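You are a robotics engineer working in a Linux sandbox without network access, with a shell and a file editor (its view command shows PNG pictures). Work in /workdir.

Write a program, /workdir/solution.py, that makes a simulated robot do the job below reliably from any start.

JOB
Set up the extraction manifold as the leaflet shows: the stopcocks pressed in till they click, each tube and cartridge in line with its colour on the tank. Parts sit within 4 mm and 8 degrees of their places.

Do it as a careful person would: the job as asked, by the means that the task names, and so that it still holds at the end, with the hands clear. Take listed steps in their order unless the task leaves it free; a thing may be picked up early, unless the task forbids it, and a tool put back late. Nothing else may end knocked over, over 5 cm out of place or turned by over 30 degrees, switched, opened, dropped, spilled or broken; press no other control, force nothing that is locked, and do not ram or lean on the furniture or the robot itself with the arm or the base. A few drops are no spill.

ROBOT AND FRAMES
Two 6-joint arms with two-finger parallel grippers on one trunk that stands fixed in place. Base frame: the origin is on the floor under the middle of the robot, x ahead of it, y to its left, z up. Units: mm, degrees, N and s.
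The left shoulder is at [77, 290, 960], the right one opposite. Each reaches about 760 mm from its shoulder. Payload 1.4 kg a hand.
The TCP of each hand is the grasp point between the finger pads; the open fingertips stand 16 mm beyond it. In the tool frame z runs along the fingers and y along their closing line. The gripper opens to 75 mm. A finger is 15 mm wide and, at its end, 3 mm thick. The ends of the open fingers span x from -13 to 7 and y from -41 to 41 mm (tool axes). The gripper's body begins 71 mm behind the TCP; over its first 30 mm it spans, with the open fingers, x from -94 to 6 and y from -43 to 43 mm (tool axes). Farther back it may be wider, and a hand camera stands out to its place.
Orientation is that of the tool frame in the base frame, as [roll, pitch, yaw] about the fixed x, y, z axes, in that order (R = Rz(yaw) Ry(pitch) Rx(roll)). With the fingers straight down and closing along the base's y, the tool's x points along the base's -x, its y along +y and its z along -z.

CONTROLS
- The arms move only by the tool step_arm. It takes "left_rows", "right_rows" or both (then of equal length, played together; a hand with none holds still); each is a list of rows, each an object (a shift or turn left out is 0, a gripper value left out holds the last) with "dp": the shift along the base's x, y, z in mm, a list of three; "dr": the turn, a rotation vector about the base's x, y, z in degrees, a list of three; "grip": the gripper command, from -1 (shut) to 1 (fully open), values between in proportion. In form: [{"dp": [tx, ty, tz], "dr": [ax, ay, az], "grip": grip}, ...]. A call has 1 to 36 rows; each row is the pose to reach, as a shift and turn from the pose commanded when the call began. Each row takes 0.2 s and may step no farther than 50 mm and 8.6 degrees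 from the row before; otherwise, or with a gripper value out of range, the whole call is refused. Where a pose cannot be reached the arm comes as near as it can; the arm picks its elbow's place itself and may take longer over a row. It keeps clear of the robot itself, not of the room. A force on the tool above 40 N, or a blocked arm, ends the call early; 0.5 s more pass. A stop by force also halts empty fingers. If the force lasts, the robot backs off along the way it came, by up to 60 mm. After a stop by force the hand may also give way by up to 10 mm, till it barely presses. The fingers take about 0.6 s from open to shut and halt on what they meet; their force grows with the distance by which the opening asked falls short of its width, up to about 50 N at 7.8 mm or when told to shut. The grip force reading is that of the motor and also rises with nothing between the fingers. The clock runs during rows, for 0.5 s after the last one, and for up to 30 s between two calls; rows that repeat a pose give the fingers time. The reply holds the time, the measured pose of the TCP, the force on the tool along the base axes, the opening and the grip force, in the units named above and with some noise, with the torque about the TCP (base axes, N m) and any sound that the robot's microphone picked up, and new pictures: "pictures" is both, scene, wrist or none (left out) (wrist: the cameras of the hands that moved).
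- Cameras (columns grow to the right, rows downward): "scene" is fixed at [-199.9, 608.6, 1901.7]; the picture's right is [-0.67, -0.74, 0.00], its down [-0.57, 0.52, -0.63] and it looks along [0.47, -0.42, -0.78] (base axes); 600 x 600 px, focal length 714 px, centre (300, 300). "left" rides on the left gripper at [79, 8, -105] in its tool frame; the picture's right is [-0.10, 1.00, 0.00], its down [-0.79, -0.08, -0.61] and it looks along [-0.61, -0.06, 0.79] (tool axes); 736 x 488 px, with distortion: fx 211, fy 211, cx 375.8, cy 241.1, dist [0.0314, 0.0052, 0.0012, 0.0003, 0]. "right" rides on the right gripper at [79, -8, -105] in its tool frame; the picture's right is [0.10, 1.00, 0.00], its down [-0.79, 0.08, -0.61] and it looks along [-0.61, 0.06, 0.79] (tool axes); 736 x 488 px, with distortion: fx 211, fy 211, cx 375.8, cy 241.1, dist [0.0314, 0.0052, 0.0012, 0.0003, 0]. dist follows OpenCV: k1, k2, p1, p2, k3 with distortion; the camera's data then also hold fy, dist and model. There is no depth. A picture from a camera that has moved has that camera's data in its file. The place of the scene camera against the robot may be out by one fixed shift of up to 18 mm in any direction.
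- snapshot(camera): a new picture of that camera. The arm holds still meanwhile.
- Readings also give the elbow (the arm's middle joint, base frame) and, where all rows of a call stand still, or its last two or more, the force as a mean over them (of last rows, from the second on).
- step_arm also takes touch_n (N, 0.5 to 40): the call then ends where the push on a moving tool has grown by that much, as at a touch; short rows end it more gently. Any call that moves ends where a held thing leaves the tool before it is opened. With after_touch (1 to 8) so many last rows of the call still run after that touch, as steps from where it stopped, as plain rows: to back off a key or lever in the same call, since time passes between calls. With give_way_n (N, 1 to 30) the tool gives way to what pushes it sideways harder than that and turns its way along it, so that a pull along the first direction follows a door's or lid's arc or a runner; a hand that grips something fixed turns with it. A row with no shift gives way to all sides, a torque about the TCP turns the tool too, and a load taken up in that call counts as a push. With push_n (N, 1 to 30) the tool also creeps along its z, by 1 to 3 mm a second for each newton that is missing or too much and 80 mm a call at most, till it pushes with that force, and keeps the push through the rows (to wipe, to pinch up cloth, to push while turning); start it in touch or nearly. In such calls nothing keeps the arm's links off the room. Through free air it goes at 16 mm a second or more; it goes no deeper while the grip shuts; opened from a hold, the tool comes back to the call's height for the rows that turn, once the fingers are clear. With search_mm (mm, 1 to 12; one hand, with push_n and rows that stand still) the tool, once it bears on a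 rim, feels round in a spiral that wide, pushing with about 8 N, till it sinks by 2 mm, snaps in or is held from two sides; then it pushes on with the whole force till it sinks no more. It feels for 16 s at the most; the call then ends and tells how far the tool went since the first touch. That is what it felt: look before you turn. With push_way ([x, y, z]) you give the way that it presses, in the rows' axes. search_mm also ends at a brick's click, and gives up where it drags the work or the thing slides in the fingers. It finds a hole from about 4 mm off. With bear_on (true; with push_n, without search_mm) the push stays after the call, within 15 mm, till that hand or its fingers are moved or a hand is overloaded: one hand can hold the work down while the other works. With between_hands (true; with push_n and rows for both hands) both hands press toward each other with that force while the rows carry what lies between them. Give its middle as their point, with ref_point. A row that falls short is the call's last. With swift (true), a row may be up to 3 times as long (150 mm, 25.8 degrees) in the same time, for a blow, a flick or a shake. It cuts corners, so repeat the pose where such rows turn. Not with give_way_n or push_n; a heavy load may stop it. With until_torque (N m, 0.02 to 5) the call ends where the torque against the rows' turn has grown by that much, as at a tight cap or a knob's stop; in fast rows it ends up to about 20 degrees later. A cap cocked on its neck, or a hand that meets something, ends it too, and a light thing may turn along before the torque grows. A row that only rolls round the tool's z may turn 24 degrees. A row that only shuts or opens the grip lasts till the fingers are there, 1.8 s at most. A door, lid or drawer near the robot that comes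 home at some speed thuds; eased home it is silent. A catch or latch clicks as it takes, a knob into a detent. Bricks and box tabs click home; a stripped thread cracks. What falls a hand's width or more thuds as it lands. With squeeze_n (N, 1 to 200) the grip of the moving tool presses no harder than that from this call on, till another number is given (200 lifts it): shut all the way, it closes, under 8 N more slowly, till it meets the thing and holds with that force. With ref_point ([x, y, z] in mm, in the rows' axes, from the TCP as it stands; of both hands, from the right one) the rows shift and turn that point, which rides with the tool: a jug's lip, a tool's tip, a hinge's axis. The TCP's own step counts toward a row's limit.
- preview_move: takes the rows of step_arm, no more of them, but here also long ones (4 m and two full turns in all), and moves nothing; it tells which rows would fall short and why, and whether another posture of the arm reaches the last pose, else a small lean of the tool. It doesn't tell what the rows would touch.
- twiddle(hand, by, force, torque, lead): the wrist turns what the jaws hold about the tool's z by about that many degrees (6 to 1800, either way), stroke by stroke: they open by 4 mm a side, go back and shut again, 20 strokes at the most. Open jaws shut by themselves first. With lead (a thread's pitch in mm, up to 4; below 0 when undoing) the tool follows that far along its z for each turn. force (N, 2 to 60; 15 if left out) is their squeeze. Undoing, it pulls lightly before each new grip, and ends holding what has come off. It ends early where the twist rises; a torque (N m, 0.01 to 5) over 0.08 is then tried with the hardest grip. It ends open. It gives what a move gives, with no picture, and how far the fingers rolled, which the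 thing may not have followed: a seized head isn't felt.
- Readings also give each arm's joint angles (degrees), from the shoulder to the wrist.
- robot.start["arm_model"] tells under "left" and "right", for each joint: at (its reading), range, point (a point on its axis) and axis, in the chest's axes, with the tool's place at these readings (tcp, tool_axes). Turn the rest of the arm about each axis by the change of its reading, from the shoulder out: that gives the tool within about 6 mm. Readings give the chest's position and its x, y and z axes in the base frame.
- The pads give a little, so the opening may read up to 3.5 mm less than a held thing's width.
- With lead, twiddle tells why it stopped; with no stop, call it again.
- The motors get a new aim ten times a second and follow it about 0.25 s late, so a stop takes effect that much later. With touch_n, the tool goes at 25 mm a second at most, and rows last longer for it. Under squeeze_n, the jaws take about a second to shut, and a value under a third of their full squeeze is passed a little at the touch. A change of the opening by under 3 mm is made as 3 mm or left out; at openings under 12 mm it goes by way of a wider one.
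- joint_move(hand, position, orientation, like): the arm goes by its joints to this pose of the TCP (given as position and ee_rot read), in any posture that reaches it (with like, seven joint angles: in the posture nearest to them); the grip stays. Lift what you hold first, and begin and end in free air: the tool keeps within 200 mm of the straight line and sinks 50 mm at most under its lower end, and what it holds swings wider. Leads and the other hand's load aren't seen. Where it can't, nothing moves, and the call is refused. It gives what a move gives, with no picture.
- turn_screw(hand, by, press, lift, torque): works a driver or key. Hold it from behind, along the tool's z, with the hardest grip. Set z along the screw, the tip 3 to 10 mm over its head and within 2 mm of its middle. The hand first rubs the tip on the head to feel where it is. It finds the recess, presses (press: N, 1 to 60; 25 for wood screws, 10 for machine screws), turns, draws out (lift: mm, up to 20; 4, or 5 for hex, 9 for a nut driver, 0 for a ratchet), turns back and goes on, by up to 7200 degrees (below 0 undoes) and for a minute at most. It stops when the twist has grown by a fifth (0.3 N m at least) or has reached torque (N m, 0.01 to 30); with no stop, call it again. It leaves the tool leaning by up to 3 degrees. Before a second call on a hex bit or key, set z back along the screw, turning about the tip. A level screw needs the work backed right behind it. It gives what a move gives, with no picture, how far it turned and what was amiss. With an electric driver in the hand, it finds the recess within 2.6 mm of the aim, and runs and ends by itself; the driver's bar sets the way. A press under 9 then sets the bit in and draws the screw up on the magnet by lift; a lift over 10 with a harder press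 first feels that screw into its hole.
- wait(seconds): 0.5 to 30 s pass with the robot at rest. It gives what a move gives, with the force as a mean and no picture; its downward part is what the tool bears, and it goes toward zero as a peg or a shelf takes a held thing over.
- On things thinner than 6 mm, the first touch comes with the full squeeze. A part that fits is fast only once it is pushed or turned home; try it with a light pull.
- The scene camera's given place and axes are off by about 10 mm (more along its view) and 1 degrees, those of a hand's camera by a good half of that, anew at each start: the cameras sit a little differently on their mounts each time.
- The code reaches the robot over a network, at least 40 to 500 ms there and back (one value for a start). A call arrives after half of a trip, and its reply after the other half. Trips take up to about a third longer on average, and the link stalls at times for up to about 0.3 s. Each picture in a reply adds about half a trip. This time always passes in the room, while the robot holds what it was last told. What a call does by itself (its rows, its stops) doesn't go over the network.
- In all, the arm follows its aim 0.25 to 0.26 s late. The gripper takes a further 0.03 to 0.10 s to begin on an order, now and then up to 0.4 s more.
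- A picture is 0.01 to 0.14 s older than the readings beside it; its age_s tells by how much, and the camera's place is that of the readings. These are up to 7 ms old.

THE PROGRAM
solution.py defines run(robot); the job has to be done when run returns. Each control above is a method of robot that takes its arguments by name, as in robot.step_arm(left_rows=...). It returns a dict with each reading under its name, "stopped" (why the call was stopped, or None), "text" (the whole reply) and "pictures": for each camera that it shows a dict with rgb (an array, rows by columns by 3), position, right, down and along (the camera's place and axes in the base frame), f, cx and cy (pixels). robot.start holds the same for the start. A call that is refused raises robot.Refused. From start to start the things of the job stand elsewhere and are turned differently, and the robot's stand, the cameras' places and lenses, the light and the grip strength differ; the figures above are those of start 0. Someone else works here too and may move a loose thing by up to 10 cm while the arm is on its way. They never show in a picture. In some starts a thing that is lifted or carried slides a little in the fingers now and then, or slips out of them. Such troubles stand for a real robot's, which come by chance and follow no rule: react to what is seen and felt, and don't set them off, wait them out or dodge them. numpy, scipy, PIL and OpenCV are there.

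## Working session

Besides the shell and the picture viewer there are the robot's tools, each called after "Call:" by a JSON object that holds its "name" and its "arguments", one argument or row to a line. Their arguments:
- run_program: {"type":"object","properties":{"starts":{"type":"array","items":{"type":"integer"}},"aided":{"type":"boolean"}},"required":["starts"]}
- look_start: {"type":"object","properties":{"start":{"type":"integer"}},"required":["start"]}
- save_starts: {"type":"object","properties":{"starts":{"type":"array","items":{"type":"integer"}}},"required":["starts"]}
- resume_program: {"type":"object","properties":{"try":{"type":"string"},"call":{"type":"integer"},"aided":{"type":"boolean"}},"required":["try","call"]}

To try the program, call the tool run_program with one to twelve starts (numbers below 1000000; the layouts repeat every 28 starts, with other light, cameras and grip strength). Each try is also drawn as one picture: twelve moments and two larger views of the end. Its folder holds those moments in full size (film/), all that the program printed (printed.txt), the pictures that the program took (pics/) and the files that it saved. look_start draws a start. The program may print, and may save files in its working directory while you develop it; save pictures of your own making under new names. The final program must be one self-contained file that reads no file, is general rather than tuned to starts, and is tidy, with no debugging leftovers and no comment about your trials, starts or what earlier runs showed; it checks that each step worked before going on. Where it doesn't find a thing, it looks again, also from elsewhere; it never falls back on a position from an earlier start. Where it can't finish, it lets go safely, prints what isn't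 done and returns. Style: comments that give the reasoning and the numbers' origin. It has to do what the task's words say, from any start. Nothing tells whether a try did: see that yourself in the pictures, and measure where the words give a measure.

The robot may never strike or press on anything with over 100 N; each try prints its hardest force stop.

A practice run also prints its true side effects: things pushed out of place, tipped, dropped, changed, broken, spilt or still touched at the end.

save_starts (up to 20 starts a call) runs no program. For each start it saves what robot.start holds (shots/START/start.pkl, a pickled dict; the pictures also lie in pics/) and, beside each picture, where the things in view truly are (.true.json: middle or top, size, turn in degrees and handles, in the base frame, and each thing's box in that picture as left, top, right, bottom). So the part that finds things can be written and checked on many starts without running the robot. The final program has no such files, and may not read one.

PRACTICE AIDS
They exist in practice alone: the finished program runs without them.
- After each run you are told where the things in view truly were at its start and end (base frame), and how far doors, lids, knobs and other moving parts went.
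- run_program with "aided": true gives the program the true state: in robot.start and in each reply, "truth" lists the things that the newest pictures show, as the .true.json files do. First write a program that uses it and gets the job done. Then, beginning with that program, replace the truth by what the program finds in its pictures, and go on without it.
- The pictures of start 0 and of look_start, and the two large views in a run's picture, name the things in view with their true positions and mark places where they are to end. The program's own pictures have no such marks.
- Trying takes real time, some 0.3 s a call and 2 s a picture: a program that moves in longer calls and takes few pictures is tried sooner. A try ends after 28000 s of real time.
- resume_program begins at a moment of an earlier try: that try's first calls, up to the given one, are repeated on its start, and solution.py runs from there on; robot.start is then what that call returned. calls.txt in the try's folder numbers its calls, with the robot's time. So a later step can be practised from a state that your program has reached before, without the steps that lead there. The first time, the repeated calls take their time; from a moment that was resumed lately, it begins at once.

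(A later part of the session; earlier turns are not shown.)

```bash
cd /workdir; cat src/f_job.py
```

```text
# ---------------------------------------------------------------- the job

class Seat:
    """A place for a part, on a base or (with none) on the table."""

    def __init__(self, base, local, entry, port=None, falls=(0,)):
        self.base, self.local = base, local
        self.port = port        # which of the tank's labels tells the colour that belongs here
        self.entry = entry      # how far above it the part first meets what takes it
        self.falls = falls      # how far above it the part may be let go

    def pose(self):
        return self.base.pose() @ self.local if self.base else self.local


class Part(Thing):
    """A thing to be put in. It is gripped on an upright round piece of it."""

    def __init__(self, world, name, shape, girth, height, depth, edge=None, play=0.2, mass=0.0, twist=0.02, squeeze=200,
                 lift=45):
        super().__init__(world, name, shape, play)
        self.girth = girth      # the diameter of the gripped piece
        self.height = height    # where the tool's axis crosses the part's
        self.depth = depth      # how far beyond the TCP that is
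        self.edge = edge        # where along it the fingertips begin when it is taken as it has fallen
        self.mass, self.squeeze = mass, squeeze
        self.lift = lift        # how far up it is clear of its holder
        self.twist = twist      # by how many degrees the fingers may turn it as they close or open
        self.keyed = twist > 1  # whether that turn shows, and so matters
        self.home = self.seat = None    # where it was taken from, and where it is to end
        self.goal = None        # where it is to go next: its seat, unless no one grasp takes it there
        self.fall = 0           # how far above that it is to be let go
        self.tried = []         # the hands and their poses that have failed to take it up where it has fallen
        self.clicked = False

    def fallen(self):
        return self.small and not self.parent

    def sits_in(self, seat):
        """Whether it is in that seat, or only so far off that it can be set right where it is."""
        return bool(seat.base) and self.parent is seat.base and norm(difference(self.pose(), seat.pose())[3:]) < 20

    def grasp(self, heading, tilt):
        """The tool in the part's frame, or a stack of such grasps."""
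        grasps = hand_pose(self.height * Z, heading, tilt) @ pose(-self.depth * Z)
        if not self.fallen():
            return grasps
        # Where it lies, the fingertips reach 5.5 mm past its axis, which all but takes them to the table. From 1 mm
        # above the axis down, they keep off a stopcock's handle, which has rolled to the table too.
        tips, down = apply(grasps, FINGERTIP), unit(grasps[:, :3, 2] * (1, 1, 0))
        past = np.einsum("nki,ni->nk", tips, down)
        reach = 5.5 - past.max(1, keepdims=True)
        begin = np.where(past + reach > -1, tips[..., 2], np.inf).min(1)
        return pose(reach * down + np.outer(self.edge - begin, Z)) @ grasps

    def span(self, grasps):
        """How far apart fingers that are 15 mm wide first meet it. Closing askew on it, they swivel it square."""
        sine = np.abs(grasps[..., 2, 1]).max(initial=0)
        return (self.girth + 15 * sine) / np.sqrt(1 - sine ** 2)

    def slips(self):
        """Its steps in the fingers, in its own axes: a mm down, a mm forward, a degree of swing, a degree of twist."""
        tool = inverse(self.pose()) @ self.parent.pose()
        across, down = tool[:3, 1], -self.pose()[2, :3]
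        return np.array([np.r_[down, 0, 0, 0], np.r_[np.cross(down, across), 0, 0, 0],
                         np.r_[np.cross(apply(tool, self.depth * Z), np.radians(across)), across], np.r_[0, 0, 0, Z]])

    def slacken(self, swing, forward=0.2, down=1):
        """Allows for a slip in the fingers by that many degrees and mm."""
        self.loosen(self.slips() * np.array([[down], [forward], [swing], [0.2 * self.keyed]]))
        self.loosen([0.15, 0.15, 0.1, 0.15, 0.15, 0])

    def pass_to(self, hand, T):
        """Notes that it has been gripped at T. The pads centre it and set it square to their closing line."""
        gripped = inverse(hand.pose()) @ T @ pose(self.height * Z)
        axis = gripped[:3, 2]
        gripped = moved(gripped, np.r_[-gripped[1, 3] * Y, np.degrees(np.cross(axis, axis * (1, 0, 1)))])
        self.put(hand, gripped @ pose(-self.height * Z), [0.3, 0.3, 0.3, 0.4, 0.4, self.twist])
        self.slacken(1.5, 0.8)

    def lose(self):
        """It may also have dropped into its seat, or back to where it was taken from, turned any way."""
        super().lose()
        if self.small:
            self.whereabouts = []
        sigmas = [0.5, 0.5, 2, 1, 1, 90 if self.keyed else 0.02] if self.small else [12, 12, 8, 4, 3, 8]
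        for seat in (self.home, self.seat):
            if seat and seat.base and norm((seat.pose() - self.local)[:2, 3]) < 100:
                self.whereabouts.insert(0, (seat.base, seat.local, sigmas))

    def suspect(self, T):
        """Notes a pose in which a small part may lie or lean. A picture has yet to bear it out."""
        # What lies level rests along its length, which leaves little doubt about its height and its slope.
        sigmas = [2, 2, 0.7, 1.5, 1.5, 5] if abs(T[2, 2]) < 0.06 else [2, 2, 2, 5, 5, 5]
        steps = np.diag(sigmas) @ block_diag(T[:3, :3], T[:3, :3])
        self.whereabouts.insert(0, (None, T, np.vstack([steps, np.r_[0, 0, 0, self.twist * Z]])))


# Where a hand looks from, as x, y and z from a spot on the table, heading and tilt; y and heading count outward.
VIEWS = [(-115, 0, 230, 0, 20), (-90, 90, 190, 15, 15), (-90, -170, 200, -30, 30), (-40, -40, 190, 15, 35),
         (-130, -50, 280, 0, 15), (-110, -150, 280, 0, 30), (-110, 120, 260, 0, 30), (10, 30, 260, 0, 25)]
# The camera looks 37 degrees ahead of the fingers, so to see behind and between things they point straight down.
STEEP_VIEWS = [(0, 0, 180, 0, 0), (-10, 130, 170, 0, 0), (-10, -130, 170, -20, 0), (90, 0, 200, 0, -5),
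               (-60, 0, 150, 0, 20)]


class Job:
    def __init__(self, robot):
        world = self.world = World()
        self.left, self.right = self.hands = [Hand(robot, world, name) for name in ("left", "right")]
        self.left.other, self.right.other = self.right, self.left
        self.tank = Thing(world, "tank", tank_shape(), 0.4)
        self.tube_board = Thing(world, "tube board", tube_board_shape(), 0.1)
        self.cartridge_board = Thing(world, "cartridge board", cartridge_board_shape(), 0.1)
        self.boards = [self.tube_board, self.cartridge_board]
        self.rack = Part(world, "rack", rack_shape(), 13.8, 100, 3, play=0.8, mass=0.15, twist=2)
        self.lid = Part(world, "lid", lid_shape(), 23.8, 55, 0, play=1.0, mass=0.25, twist=2)
        self.tubes = [Part(world, "tube", tube_shape(), 16, 93, 11, 83) for _ in SLOTS]
        self.stopcocks = [Part(world, "stopcock", stopcock_shape(), 12.4, 26, 7, 24.5, twist=12, lift=27)
                          for _ in SLOTS]
        # A cartridge is held by its thin rim, on the middle of the pads: behind them the rim can catch on a finger.
        self.cartridges = [Part(world, "cartridge", cartridge_shape(), 19.6, 68, 8, 43, squeeze=20) for _ in SLOTS]
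        for parts, board, y, z, entry in ((self.tubes, self.tube_board, 0, 0, 40),
                                          (self.cartridges, self.cartridge_board, 0, 0, 36),
                                          (self.stopcocks, self.cartridge_board, COCK_ROW, COCK_FOOT, COCK_TIP)):
            for part, x in zip(parts, SLOTS):
                part.home, part.found = Seat(board, pose((x, y, MAT + z)), entry), True
                part.put(board, part.home.local, [0.3, 0.3, 0.2, 0.3, 0.3, min(part.twist, 2)])
        # The things lie across the bench, the tank in the middle; the search reaches 160 mm and 40 degrees each way.
        for thing, y, z in ((self.tank, 0, 0), (self.tube_board, 300, 0), (self.lid, 300, MAT),
                            (self.cartridge_board, -300, 0), (self.rack, -300, MAT)):
            thing.whereabouts = [(None, pose((510, y, TABLE + z), -90 * Z), [80, 80, 0.2, 0.05, 0.05, 20])]

    # ------------------------------------------------------------ finding

    def find(self, hand, things, spot, least=2):
        """Looks over the table round a spot from one place after another. What does not show twice is lost."""
        hunts = [Hunt(self.world, thing, spot) for thing in things if thing.small and not thing.found]
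        # A small part may be missing because what it stood on has been moved, so that has to show as well.
        bases = [base for base in [self.tank] + self.boards if hunts and norm(base.pose()[:2, 3] - spot) < 200]
        sightings = dict.fromkeys([*things, *bases], 0)
        for count, (x, y, z, heading, tilt) in enumerate(STEEP_VIEWS + VIEWS if hunts else VIEWS):
            if count >= least and min(sightings.values()) >= 2:
                break
            view = hand_pose((spot[0] + x, spot[1] + hand.side * y, TABLE + z), hand.side * heading, tilt)[None]
            room = clearance(view, hand.skin(OPEN), self.world.obstacles(hand), 25)[0]
            if hand.slack(view)[0] < hand.SLACK or room < 25:
                continue
            hand.travel(view[0], OPEN)
            if not hand.calibrated and not hand.calibrate():
                continue
            shares = hand.look(*(thing for thing in things if not (thing.small and thing.found)))
            for thing in sightings:
                sightings[thing] += shares.get(thing, 0) > 0.6
            for hunt in (hunt for hunt in hunts if not hunt.part.found):
                hunt.add(hand.last, hand.camera()[0])
                if len(hunt.views) >= 3 and (T := hunt.best()) is not None:
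                    hunt.part.suspect(T)
        for thing in sightings:
            if sightings[thing] < 2 and thing.found:
                thing.lose()

    def survey(self):
        """Each hand looks over its side of the table and the middle. Four views apiece teach the arm's errors."""
        for hand, things in ((self.right, (self.cartridge_board, self.rack, self.tank)),
                             (self.left, (self.tube_board, self.lid, self.tank))):
            self.find(hand, things, (510, 300 * hand.side), 4)
            self.park(hand)

    def find_lost(self):
        """The nearer hand looks first, then the other one. A full hand comes last, and puts back what it holds."""
        while thing := next((thing for thing in self.world.things if not thing.found), None):
            # After a search in vain, the next one is made from elsewhere, so as to see behind other things.
            spot = thing.pose()[:2, 3] + thing.missed * self.world.random.uniform((-160, -180), (40, 180))
            for hand in sorted(self.hands, key=lambda hand: (bool(hand.held), -hand.side * spot[1])):
                if not thing.found:
                    if hand.held:
                        self.put_back(hand)
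                    self.park(hand.other)
                    self.find(hand, [thing], spot)
            thing.missed = not thing.found
            if thing.missed:
                raise Setback(f"the {thing.name} is not found")

    def look(self, hands, *expected):
        """These hands look. The expected things must show, and no loose thing in view may have left its place."""
        best = {}
        for hand in hands:
            for thing, share in hand.look().items():
                best[thing] = max(share, best.get(thing, 0))
        if hands[0].held:
            self.world.follow(hands[0].held, hands)
        loose = [thing for thing in (self.tank, self.rack, self.lid) if thing.parent is None and thing in best]
        # A thing that bears others is borne out by them too.
        gone = [thing for thing in loose if max(best.get(member, 0) for member in self.world.family(thing)) < 0.25]
        # Of a small part only the coloured piece tells, and that may be hidden.
        gone += [thing for thing in expected if best.get(thing, int(thing.small)) < (0.25 if thing.small else 0.35)]
        if gone:
            # Where a part's board does not show either, it is the board that has been moved.
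            thing = gone[0].parent if gone[0].parent in self.boards and best.get(gone[0].parent, 0) < 0.35 else gone[0]
            thing.lose()
            raise Setback(f"the {thing.name} is not where it should be")

    def park(self, hand):
        hand.travel(hand_pose((370, 430 * hand.side, 1000), 0, 30))

    # ------------------------------------------------------------ planning

    def effort(self, hand, part, T, grasps, lift, lean=0, falls=(0,)):
        """For each grasp of the part at T, how awkward it is, and by how much it is best held higher.

        It has to be steered up to `lift` above T, where it may have to lean by that many degrees to be in reach."""
        poses, obstacles = T @ grasps, self.world.obstacles(part, *self.hands)
        # The fingers come from above, so they have to close level, give or take 11 degrees.
        reached = (np.abs(poses[:, 2, 1]) < 0.2) & (poses[:, 2, 2] < 0.1)
        for other, failed in part.tried:
            reached &= (other is not hand) | (norm(difference(poses, failed) * np.repeat([1, 0.4], 3), axis=1) > 10)
        low, high, over_rim = slacks = np.full((3, len(poses)), -np.inf)
        for slack, height in zip(slacks, (0, lift, max(lift, TABLE + TANK_RIM + 15 - T[2, 3]))):
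            slack[reached] = hand.slack(raised(poses[reached], height)) - hand.SLACK
        reached = (low > 4) & (high > -4.5 * lean) & (over_rim > -60)
        # The steering is steadier the more the elbow is bent, up to some 45 degrees or 30 mm more slack.
        strain = ((30 - high).clip(0, 30) / 10) ** 2 + (over_rim.clip(max=0) / 12) ** 2
        costs = np.full((len(falls), len(poses)), np.inf)
        for cost, fall in zip(costs, falls):
            room = clearance(raised(poses[reached], fall), hand.skin(part.span(grasps) + 6), obstacles, 7)
            cost[reached] = np.where(room > 0, 0.3 * (7 - room) ** 2 + max(0.4 * fall, 3 * (fall - 12)), np.inf)
        # Near its shoulder, pointing away from it and downward, the arm presses best.
        outward = poses[:, :3, 3] - hand.points[0]
        askew = (heading_of(poses[:, :3, 1]) - heading_of(outward) + 90) % 360 - 180
        posture = (norm(outward, axis=1) / 250) ** 2 + (askew / 30) ** 2 + 5 * (1 + poses[:, 2, 2])
        return costs.min(0) + strain + posture + (poses[:, 2, 1] / 0.05) ** 2, np.array(falls)[costs.argmin(0)]

    def ways(self, parts, goal, tilts, swivel, short):
        """For each hand and part the easiest way to a goal, in reach at both ends and clear of all around: its cost,
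        the part, the hand, the goal, the grasp, by how much the part arrives turned, and its fall."""
        headings = np.arange(-90, 270, 10.0)
        grasps = parts[0].grasp(*grid(tilts, headings).T[::-1])
< truncated lines 239-344 >
...adings, tilts)
        poses[:, :3, 3] = place - np.einsum("nij,nj->ni", poses[:, :3, :3], apply(hand.lens, spots))
        cameras = poses @ hand.lens
        eyes = cameras[:, :3, 3]
        other_sight = unit((place - (seat.pose() @ grasp @ hand.other.lens)[:3, 3])[:2])
        costs = ranges / 60 + 3 * (unit((place - eyes)[:, :2]) @ other_sight) ** 2
        for shape, T in standing + busy[-2:]:
            costs += 3 * shape.hides(apply(inverse(T), place), apply(inverse(T), eyes), np.zeros(len(eyes)))
        if seat.base is self.tank:
            # The glass does not show, so the labels have to: inside the picture, and from the front.
            labels = apply(inverse(cameras) @ self.tank.pose(), grid(PORTS, [LABEL_Y], [LABEL_Z]))
            facing = (unit(labels) * (inverse(cameras) @ self.tank.pose())[:, None, :3, 1]).sum(2)
            inside = (np.abs(labels[..., :2]) < labels[..., 2:] * (1.5, 0.95)).all(2)
            costs -= 8 * (inside * facing.clip(0, 0.7)).mean(1)
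        # The hand keeps short of the leaflet behind the tank, above the tank's rim, and to its own side.
        x, y, z = poses[:, :3, 3].T
        free = (x < place[0] + 30) & (z > TABLE + TANK_RIM + 20) & (hand.side * (y - place[1]) > 50)
        free &= hand.slack(poses) > hand.SLACK
        obstacles = standing + busy + [(part.shape, T) for T in stations]
        costs[~free] = np.inf
        costs[free] += 30 - clearance(poses[free], hand.skin(hand.width), obstacles, 30)
        if free.any():
            hand.travel(poses[costs.argmin()])
        else:
            self.park(hand)

    # ------------------------------------------------------------ handling a part

    def pick(self, hand, part, grasp):
        if part.fallen():
            part.tried.append((hand, part.pose() @ grasp))
        hand.travel(raised(part.pose() @ grasp, 38), hand.opening(part, part.span(grasp), part.pose() @ grasp))
        self.look([hand], part)
        if part.seat.port is not None and part.colour() != self.tank.colour(part.seat.port):
            part.seat = None
            raise Setback(f"seen from near, the {part.name} is {COLOUR_NAMES[part.colour()]}, unlike its label")
        hand.settle(raised(part.pose() @ grasp, 30), 1.5)
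        # Beside a fallen part there is little room, so there the hand feels its way.
        hand.go(raised(part.pose() @ grasp, 1), 6, **({"touch_n": 12} if part.fallen() else {}))
        self.look([hand])
        hand.settle(part.pose() @ grasp, 0.8)
        # Under 8 N the fingers close slowly, so they meet the part without a jolt to what it stands in.
        hand.grip(0, squeeze_n=6)
        hand.grip(0, squeeze_n=part.squeeze)
        # The pads give by about 1 mm, and a cartridge's barrel is 4 mm thinner than its rim.
        if not 0.6 * part.girth < hand.width < part.girth + 2:
            hand.let_go(part)
            part.lose()
            raise Setback(f"the fingers have missed the {part.name}")
        base, T = part.parent, part.pose()
        if base is not part.seat.base or part.small and not part.home.base:
            part.home = Seat(base, inverse(base.pose()) @ T, part.home.entry) if base else Seat(None, T, 10)
        part.jolt()
        part.pass_to(hand, T)
        hand.held = self.world.last_gripped = part
        part.tried = []
        self.look([hand])

    def carry(self, hand, seat):
        part = hand.held
        hand.load = part.mass
        hand.go(raised(hand.pose(), part.lift), 6)
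        self.look([hand])
        grasp = inverse(part.pose()) @ hand.pose()
        # Near its shoulder the elbow may not fold far enough, unless the fingers point more steeply on the way.
        for lean in (0, 15, 30):
            way = self.detour(part, seat) @ grasp @ pose(degrees=lean * Y)
            if all((hand.slack(between(start, end, 30)) > hand.SLACK).all() for start, end in zip(way, way[1:])):
                for goal in way:
                    hand.travel(goal, descend=False)
                break
        hand.travel(raised(seat.pose(), seat.entry + 15) @ grasp)

    def lower(self, hand, T, entry, end, aside=(0, 0)):
        """Lowers the held part to that height over T, steering it as it goes, unless it comes to bear first.

        Till it has entered, it is aimed aside by so many mm."""
        part, lag, height = hand.held, 0, np.inf
        # A joint that sticks makes up for it at the next step; a lag that lasts is a push, of some 3 N at 6 mm.
        while lag < (6 if height < entry + 3 else 10):
            step = difference(T, part.pose())
            height = -step[2]
            if height < end + 0.7:
                break
            if height > entry - 6:
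                step[:2] += aside
            # Short steps where it enters and where it lands: each one also takes out some of the miss sideways.
            stride = min(2.5 if height > entry - 5 else np.clip(height - end - 4, 2.5, 12), height - end + 0.3)
            hand.nudge(part.pose(), np.r_[0.7 * step[:2], -stride, 0.4 * step[3:]])
            lag = max(0, 0.85 * lag + part.pose()[2, 3] - T[2, 3] - height + stride)
        if lag > 3:
            hand.send([np.r_[(lag - 2) * Z, 0, 0, 0]] * 3)
            part.slacken(3)

    def gauge(self, hand, seat):
        """Where the held part is against a seat that it may just have touched."""
        if seat.base:
            seat.base.jolt()
        self.look([hand, hand.other])
        return difference(hand.held.pose(), seat.pose())

    def insert(self, hand, seat, fall, height):
        """Lines the held part up at that height over a seat and lowers it. Returns whether it has gone in.

        Where it lands on the rim, it goes up and aims anew."""
        part = hand.held
        for attempt in range(6):
            for _ in range(5):
                self.look([hand, hand.other])
                step = difference(raised(seat.pose(), height), part.pose())
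                if norm(step[:2]) < 1.5 and abs(step[2]) < 3 and norm(step[3:]) < 1.5:
                    break
                hand.nudge(part.pose(), step)
            # Later attempts feel round in a spiral, in case the pictures mislead the same way each time. It widens to
            # 2 mm for a tip and to 6 mm for the rack or the lid, half as much again as what takes them forgives.
            aside = apply(pose(degrees=137 * attempt * Z), max(attempt - 1, 0) * (0.5 if part.small else 1.5) * X)
            self.lower(hand, seat.pose(), seat.entry, fall + 3, aside[:2])
            miss = self.gauge(hand, seat)
            # A tip has but 0.35 mm of play. Its hole's funnel guides it in once the push outdoes the joints' friction.
            if 5.5 <= miss[2] < seat.entry + 2 < 12 and norm(miss[:2]) < 3.2:
                hand.press(10)
                part.slacken(3)
                miss = self.gauge(hand, seat)
            # A tip that is as low as that, and over the hole, is in it. Beside the hole it would be 4 mm off or more.
            if miss[2] < fall + 5.5 and norm(miss[:2]) < 3.2 and norm(miss[3:]) < 6:
                self.lower(hand, seat.pose(), seat.entry, fall + 0.8)
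                return True
            height = seat.entry + 8
            hand.go(raised(hand.pose(), height - miss[2]), 5)
        return False

    def release(self, hand, seat):
        part = hand.held
        hand.held, hand.load = None, 0
        part.put(seat.base, seat.local, [2 * part.play, 2 * part.play, 1, 0.5, 0.5, 1 if part.clicked else part.twist])
        part.jolt()
        hand.let_go(part)

    def set_down(self, hand, seat):
        """Lowers the held part as it is to a seat's level, or till it bears, and lets go."""
        T = hand.held.pose()
        self.lower(hand, raised(T, seat.pose()[2, 3] - T[2, 3]), 0, 0.8)
        self.release(hand, seat)

    def put_back(self, hand):
        """Takes the held part back to where it was. Should that fail, it is set down on whatever is under it."""
        part, home = hand.held, hand.held.home
        try:
            self.park(hand.other)
            self.carry(hand, home)
            if part.small:
                self.watch(hand.other, part, inverse(part.pose()) @ hand.pose(), home)
            self.insert(hand, home, 0, home.entry + 8)
        finally:
            if hand.held:
                self.set_down(hand, home)

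    # ------------------------------------------------------------ the steps

    def candidates(self, parts, seat):
        """The part that is meant for a seat, or else the free ones that are most like the port's label."""
        free = [part for part in parts if not part.seat]
        if free and seat.port is not None:
            colour = self.tank.colour(seat.port)
            likest = max(free, key=lambda part: unit(part.votes[0])[colour])
            free = [part for part in free if part.colour() == colour] or [likest]
        return [part for part in parts if part.seat is seat] or free

    def misfit(self, part):
        """How a part misses its seat, if it does. A fifth of the job's limits is left for the pictures' errors."""
        if not part.found or not part.seat or part.parent is not part.seat.base:
            return "is not in its place"
        miss = difference(part.pose(), part.seat.pose())
        if norm(miss[:3]) > 3.2 or norm(miss[3:]) > 6.4:
            return f"sits {norm(miss[:3]):.1f} mm and {norm(miss[3:]):.1f} degrees off"

    def flaw(self, part):
        return self.misfit(part) or ("has not clicked" if part in self.stopcocks and not part.clicked else None)

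    def set_in(self, parts, seat):
        """One try at a step, from whatever state the last one has left."""
        self.find_lost()
        parts = self.candidates(parts, seat)
        part, hand = parts[0], parts[0].carrier()
        # What has clicked in can be neither shifted nor turned.
        if not self.flaw(part) or part.clicked and not hand:
            return
        if hand:
            grasp = inverse(part.pose()) @ hand.pose()
        else:
            part, hand, grasp = self.plan(parts, seat)
        goal, inside = part.goal, part.sits_in(part.goal)
        # The idle hand comes to watch as soon as the busy one is out of its way, and not while their arms might cross.
        astray = part.small and part.parent not in self.boards
        crossing = not inside and (astray or hand.side * part.pose()[1, 3] < -100)
        if inside:
            self.watch(hand.other, part, grasp, goal)
        elif crossing:
            self.park(hand.other)
        if not hand.held:
            self.pick(hand, part, grasp)
        if not goal.base:
            self.carry(hand, goal)
            self.set_down(hand, goal)
            part.lose()
            raise Setback(f"the {part.name} had to be laid elsewhere first")
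        if crossing:
            self.carry(hand, goal)
            self.watch(hand.other, part, grasp, goal)
        elif not inside:
            self.watch(hand.other, part, grasp, goal)
            self.carry(hand, goal)
        # What only sits askew need not come out of its hole to be set right.
        if not part.clicked and not self.insert(hand, goal, part.fall, part.fall + 4 if inside else goal.entry + 8):
            self.put_back(hand)
            raise Setback(f"the {part.name} does not go in")
        if part in self.stopcocks and goal is seat and not part.clicked:
            hand.press(36)
            part.slacken(3)
            # Without a click, its tip may have skidded off the port, and then it must not be let go.
            if not part.clicked and norm(self.gauge(hand, goal)[:3]) > 4.5:
                raise Setback(f"the {part.name} has missed its port")
        self.release(hand, goal)
        self.look([hand, hand.other], part)
        if self.flaw(part):
            raise Setback(f"the {part.name} {self.flaw(part)}")

    def inspect(self):
        """Looks once more at all that stands on the tank."""
        self.park(self.right)
        self.find(self.left, [self.lid] + self.stopcocks + self.cartridges, self.tank.pose()[:2, 3] - 40 * X[:2])

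    def persist(self, action, *arguments):
        for tries_left in reversed(range(10)):
            try:
                return action(*arguments)
            except Setback as setback:
                print("Setback:", setback)
                if not tries_left:
                    raise

    def assemble(self):
        """The leaflet's steps. Each row is filled from its far end, so that no hand reaches over what stands."""
        self.persist(self.survey)
        self.persist(self.find_lost)
        # The pictures tell only where things are against each other, so the tank's place and heading set the frame.
        self.world.belief.pin(self.tank.slot.start + np.array([0, 1, 5]))
        # Next to the tank's end walls the fingers have no room at full depth; there a tube slides the last bit.
        lower = [([self.rack], Seat(self.tank, pose(TANK_FLOOR * Z), TANK_RIM - TANK_FLOOR, None, (0, 3)))]
        for port in reversed(range(len(PORTS))):
            hole = pose((PORTS[port], 0, RACK_FLOOR))
            lower.append((self.tubes, Seat(self.rack, hole, RACK_TOP - RACK_FLOOR, port, (0, 6, 12, 20, 30))))
        upper = [([self.lid], Seat(self.tank, pose(LID_SEAT * Z), LID_UNDERSIDE))]
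        upper += [(self.stopcocks, Seat(self.lid, pose((x, 0, PORT_TOP - COCK_TIP)), COCK_TIP)) for x in PORTS]
        # Work on a base may shift it, so the rack is checked again under its tubes, and all on top at the end.
        for step in lower + lower + upper:
            self.persist(self.set_in, *step)
        for port, stopcock in enumerate(sorted(self.stopcocks, key=lambda part: part.seat.local[0, 3])):
            upper.append((self.cartridges, Seat(stopcock, pose((COCK_TOP - CARTRIDGE_TIP) * Z), CARTRIDGE_TIP, port)))
            self.persist(self.set_in, *upper[-1])
        # Mending one thing may upset another, so the last word is a look that finds nothing amiss.
        for _ in range(4):
            self.persist(self.inspect)
            if not any(map(self.flaw, [self.lid] + self.stopcocks + self.cartridges)):
                break
            for step in upper:
                self.persist(self.set_in, *step)

    def finish(self, hand):
        if hand.held:
            self.put_back(hand)
        self.park(hand)

    def report(self):
        for parts in ([self.rack], self.tubes, [self.lid], self.stopcocks, self.cartridges):
            flaws = [flaw for flaw in map(self.flaw, parts) if flaw]
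            for flaw in dict.fromkeys(flaws):
                print(f"Not done: {parts[0].name} {flaw} ({flaws.count(flaw)} of {len(parts)})")


def run(robot):
    job = Job(robot)
    for action in (job.assemble, lambda: job.persist(job.finish, job.right), lambda: job.persist(job.finish, job.left)):
        try:
            action()
        except (Setback, robot.Refused) as trouble:
            print("Given up:", trouble)
    job.report()
```

```bash
cd /workdir; cat dev/vv.py; cat dev/sm.sh; cat dev/ex16.py; sed -n 236,346p src/f_job.py
```

```text
"""vv.py box scale run:n ... overlays from several runs"""
import sys,cv2,numpy as np
from sheet import sheet
b=[int(x) for x in sys.argv[1].split(',')];k=float(sys.argv[2]);ns=sys.argv[3:]
ims=[cv2.resize(cv2.imread('/workdir/runs/%s/v%04d.jpg'%(a.split(':')[0],int(a.split(':')[1])))[2*b[1]:2*b[3],2*b[0]:2*b[2],::-1],None,fx=k/2,fy=k/2,interpolation=cv2.INTER_AREA if k<2 else cv2.INTER_CUBIC) for a in ns]
sheet(ims,'/workdir/tmp/s0.png',max(1,min(len(ims),int(1500//ims[0].shape[1]))),labels=[a[4:] for a in ns])
#!/bin/sh
# summary of runs
for d in "$@"; do f=/workdir/runs/$d/log.txt; echo "== $d calls $(tail -25 $f | grep -o '^[0-9]*' | tail -1) jumps $(grep -c 'JUMP . scene' $f)/$(grep JUMP $f | grep -vc scene) lowers $(grep -c '\* lower .* [0-9]*[3-9]\.0 ' $f) $(grep '\* release' $f | tail -1 | sed 's/.*release//')"; grep '!!\|Traceback\|Error' $f | cut -c1-150; grep EXTRA $f | grep -v "snap\|click" | sed 's/ step.*EXTRA//' | cut -c1-170| head -8; done


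_BLIND = []
_insert = Job.insert
def _insert2(self, hand, seat, fall, height):
    if _BLIND and _BLIND[0] == "arm":
        _BLIND[0] = "on"; part = hand.held
        self.look([hand, hand.other]); self.look([hand, hand.other])
        self.world.belief.mean[part.slot] += np.array((0, 0, 15, 0)) @ part.slips(); _p("* false swing")
    return _insert(self, hand, seat, fall, height)
Job.insert = _insert2
_fol = World.follow
World.follow = lambda self, part, arms: None if _BLIND == ["on"] else _fol(self, part, arms)
_press = Hand.press
def _press2(self, most):
    _press(self, most)
    if most > 20: _BLIND.clear()
Hand.press = _press2
_DROP = []
_carry = Job.carry
def _carry2(self, hand, seat):
    _carry(self, hand, seat)
    if _DROP:
        part = hand.held; at = _DROP.pop(); grasp = inverse(part.pose()) @ hand.pose(); here = part.pose()
        T = here.copy(); T[:3, 3] = at; hand.travel(T @ grasp); hand.held = None; hand.grip(40); hand.go(raised(hand.pose(), 60))
        part.put(None, here, [0.02] * 6); part.lose(); _p("* dropped at", at); raise Setback("forced drop")
Job.carry = _carry2
def _run(robot):
    job = Job(robot); job.persist(job.survey)
    def step(parts, seat, what):
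        try: job.persist(job.set_in, parts, seat); print("DONE", parts[0].name, what); return True
        except Setback as s: print("FAILED", parts[0].name, what, s)
    def shift(thing, d): _p("* shifted", thing.name, thing.pose()[:3, 3]); thing.local = pose(d) @ thing.local
    job.persist(job.find_lost); job.world.belief.pin(job.tank.slot.start + np.array([0, 1, 5]))
    step([job.rack], Seat(job.tank, pose(TANK_FLOOR * Z), TANK_RIM - TANK_FLOOR, None, (0, 3)), "")
    step([job.lid], Seat(job.tank, pose(LID_SEAT * Z), LID_UNDERSIDE), "")
    cock = lambda port: Seat(job.lid, pose((PORTS[port], 0, PORT_TOP - COCK_TIP)), COCK_TIP)
    shift(job.cartridge_board, (20, 14, 0)); _BLIND[:] = ["arm"]; step(job.stopcocks, cock(1), "board shifted, false swing")
    _BLIND[:] = ["arm"]; step(job.stopcocks, cock(4), "false swing")
    _BLIND.clear(); _DROP.append(apply(job.cartridge_board.pose(), (-75, 36, 62))); step(job.stopcocks, cock(5), "dropped behind")
    for hand in job.hands: job.finish(hand)
        the part, the hand, the goal, the grasp, by how much the part arrives turned, and its fall."""
        headings = np.arange(-90, 270, 10.0)
        grasps = parts[0].grasp(*grid(tilts, headings).T[::-1])
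        spins = (headings - headings[:, None] + 180) % 360 - 180
        for hand in self.hands:
            at_goal, falls = (v.reshape(len(tilts), 1, -1) for v in self.effort(
                hand, parts[0], goal.pose(), grasps, goal.entry + 10, 6, goal.falls))
            for part in parts:
                T, picks = part.pose(), grasps
                if swivel:
                    gripped = pose((part.edge + 5) * Z)
                    picks = gripped @ pose(degrees=swivel * T[2, :3]) @ inverse(gripped) @ grasps
                at_pick = self.effort(hand, part, T, picks, 15 if part.sits_in(goal) else 45, 0, [short])[0]
                total = at_pick.reshape(len(tilts), -1, 1) + at_goal
                if part.fallen() and goal.base:
                    # From a level hand the camera looks up and sees the part against the room's clutter.
                    total += ((tilts[:, None, None] - 50).clip(0) / 7) ** 2
                elif part in self.stopcocks and not part.fallen():
                    # Its handle has to be between the fingers or under them.
                    total[:, (np.abs(headings - 90) > 50) & (np.abs(headings - 90) < 150)] = np.inf
                    # A second press needs a steep hand: that gives 25 N at 45 degrees, and 35 N at 30.
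                    total += 3 * part.sits_in(goal) * tilts[:, None, None]
                if part.keyed and goal.base and part.fallen():
                    # It goes into its port as the hand can best hold it, but with its handle in the watcher's sight.
                    total += np.abs(spins) / 30 + 300 * (np.abs(spins) > 100)
                elif part.keyed and goal.base:
                    # A stopcock that sits turned is turned back as far as may be by each new grasp.
                    total += np.where(spins == 0, 0, 300 + np.abs(spins) if part.small else np.inf)
                t, p, s = np.unravel_index(total.argmin(), total.shape)
                yield total.min(), part, hand, goal, picks[t * len(headings) + p], spins[p, s], falls[t, 0, s]

    def easiest(self, parts, goal, tilts, swivel=0, short=0):
        """The fingers may close askew by `swivel` degrees, and something may stop them `short` mm above their aim."""
        return min(self.ways(parts, goal, np.array(tilts, float), swivel, short), key=lambda way: way[0])

    def rescue(self, part, seat):
        """The way for a fallen part: to its seat if that is easy, or else to the open table, laid so as to be easy."""
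        tilts, lying = range(35, 91, 5), part.local
        direct = self.easiest([part], seat, tilts, short=3.5)
        # On something white, its clear end does not show, so it might be the other way round.
        easy = direct[4][2, 2] < -np.cos(np.radians(72)) and apply(part.pose(), part.edge * Z)[2] < TABLE + MAT + 15
        if easy and direct[0] < 300 or np.isfinite(direct[0]) and part.goal and not part.goal.base:
            return direct
        spots = grid(range(380, 441, 20), range(-160, 161, 20), [TABLE + part.girth / 2])
        room = clearance(pose(spots), grid(*[range(-50, 51, 10)] * 2, [0]), self.world.obstacles(part, *self.hands), 5)
        spot, places = spots[(room - 0.01 * norm(spots[:, :2] - (410, 0), axis=1)).argmax()], []
        # Taken and laid from above, it keeps its underside.
        level = pose(-0.6 * part.edge * X, 90 * Y) @ pose(degrees=-heading_of(-part.pose()[2]) * Z)
        for heading in (90, 115, 140, -90, -115, -140):
            part.local = pose(spot, heading * Z) @ level
            onward = self.easiest([part], seat, tilts, short=3.5)[0]
            places.append((onward, heading, Seat(None, part.local, 10, falls=(3,))))
        part.local = lying
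        # Fingers that stop 3.5 mm short still grip well. On a board's edge they stop 8 mm short and only just grip.
        for swivel, short in ((0, 3.5), (25, 3.5), (-25, 3.5), (0, 8), (50, 3.5), (-50, 3.5), (25, 8), (-25, 8)):
            for onward, _, place in sorted(places):
                # Only to be laid elsewhere, it may be taken from either end and either way round.
                way = self.easiest([part], place, np.outer((1, -1), range(45, 136, 15)).ravel(), swivel, short)
                if np.isfinite(way[0] + onward):
                    return way
        return direct

    def plan(self, parts, seat):
        """Chooses one of the parts, the hand, the grasp, the goal and the fall."""
        fallen = parts[0].fallen()
        best = self.rescue(parts[0], seat) if fallen else self.easiest(parts, seat, range(20, 76, 5))
        cost, part, hand, goal, grasp, spin, fall = best
        if np.isinf(cost):
            part.tried = []
            raise Setback(f"the {part.name} or its place is out of reach")
        spin = pose(degrees=spin * Z)
        if not part.keyed:
            # A round part's frame may be turned at will.
            part.turn_frame(inverse(spin))
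            grasp = spin @ grasp
        elif fallen or turn_of(spin)[2]:
            goal = Seat(goal.base, goal.local @ spin, goal.entry)
        part.seat, part.goal, part.fall = seat, goal, fall
        return part, hand, grasp

    def detour(self, part, seat):
        """The poses by which a small part goes from its board to the tank: out of its row, and in front of the gauge.

        What is carried low over the open table falls little and stays in reach, should it slip."""
        home = part.home
        if not part.small or home.base not in self.boards or seat is home:
            return np.zeros((0, 4, 4))
        lifted, front = raised(home.pose(), part.lift), pose(-100 * self.tank.pose()[:3, 1]) @ seat.pose()
        if part in self.stopcocks:
            # They stand 20 mm from their board's front edge. The way passes that edge and the board's corner by 25 mm.
            x, _, z = home.local[:3, 3]
            way = list(home.base.pose() @ pose(grid((x, -150), [COCK_ROW - 45], [z + part.lift])))
        else:
            behind = (lifted - front)[:3, 3] @ self.tank.pose()[:3, 1]
            way = [pose(-np.clip(behind - 40, 50, 120) * home.base.pose()[:3, 1]) @ lifted]
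        return np.array(way + [raised(front, lifted[2, 3] - front[2, 3])])

    def watch(self, hand, part, grasp, seat):
        """Brings the idle hand's camera to where it sees the part's way in, best at right angles to the other one."""
        stations = [part.pose()] + [raised(T, height) for T in self.detour(part, seat)[1:] for height in (0, 100)]
        stations += [raised(seat.pose(), height) for height in (0, seat.entry + 20)]
        busy = [(shape, T @ grasp) for T in stations for shape in (hand.other.fingers.shape, hand.other.gripper.shape)]
        standing = self.world.obstacles(part, *self.hands)
        place = apply(seat.pose(), (seat.entry + 5) * Z)
        # The place is to lie beside and below the fingers, which fill the middle of the picture.
        ranges, sideways, headings, tilts = grid((160, 200, 250, 310), (-0.9, 0, 0.9), range(-60, 16, 15),
                                                 (20, 35, 50)).T
        spots = ranges[:, None] * unit(np.outer(sideways, X) - 0.35 * Y + Z)
        poses = hand_pose((0, 0, 0), hand.side * headings, tilts)
        poses[:, :3, 3] = place - np.einsum("nij,nj->ni", poses[:, :3, :3], apply(hand.lens, spots))
        cameras = poses @ hand.lens
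```

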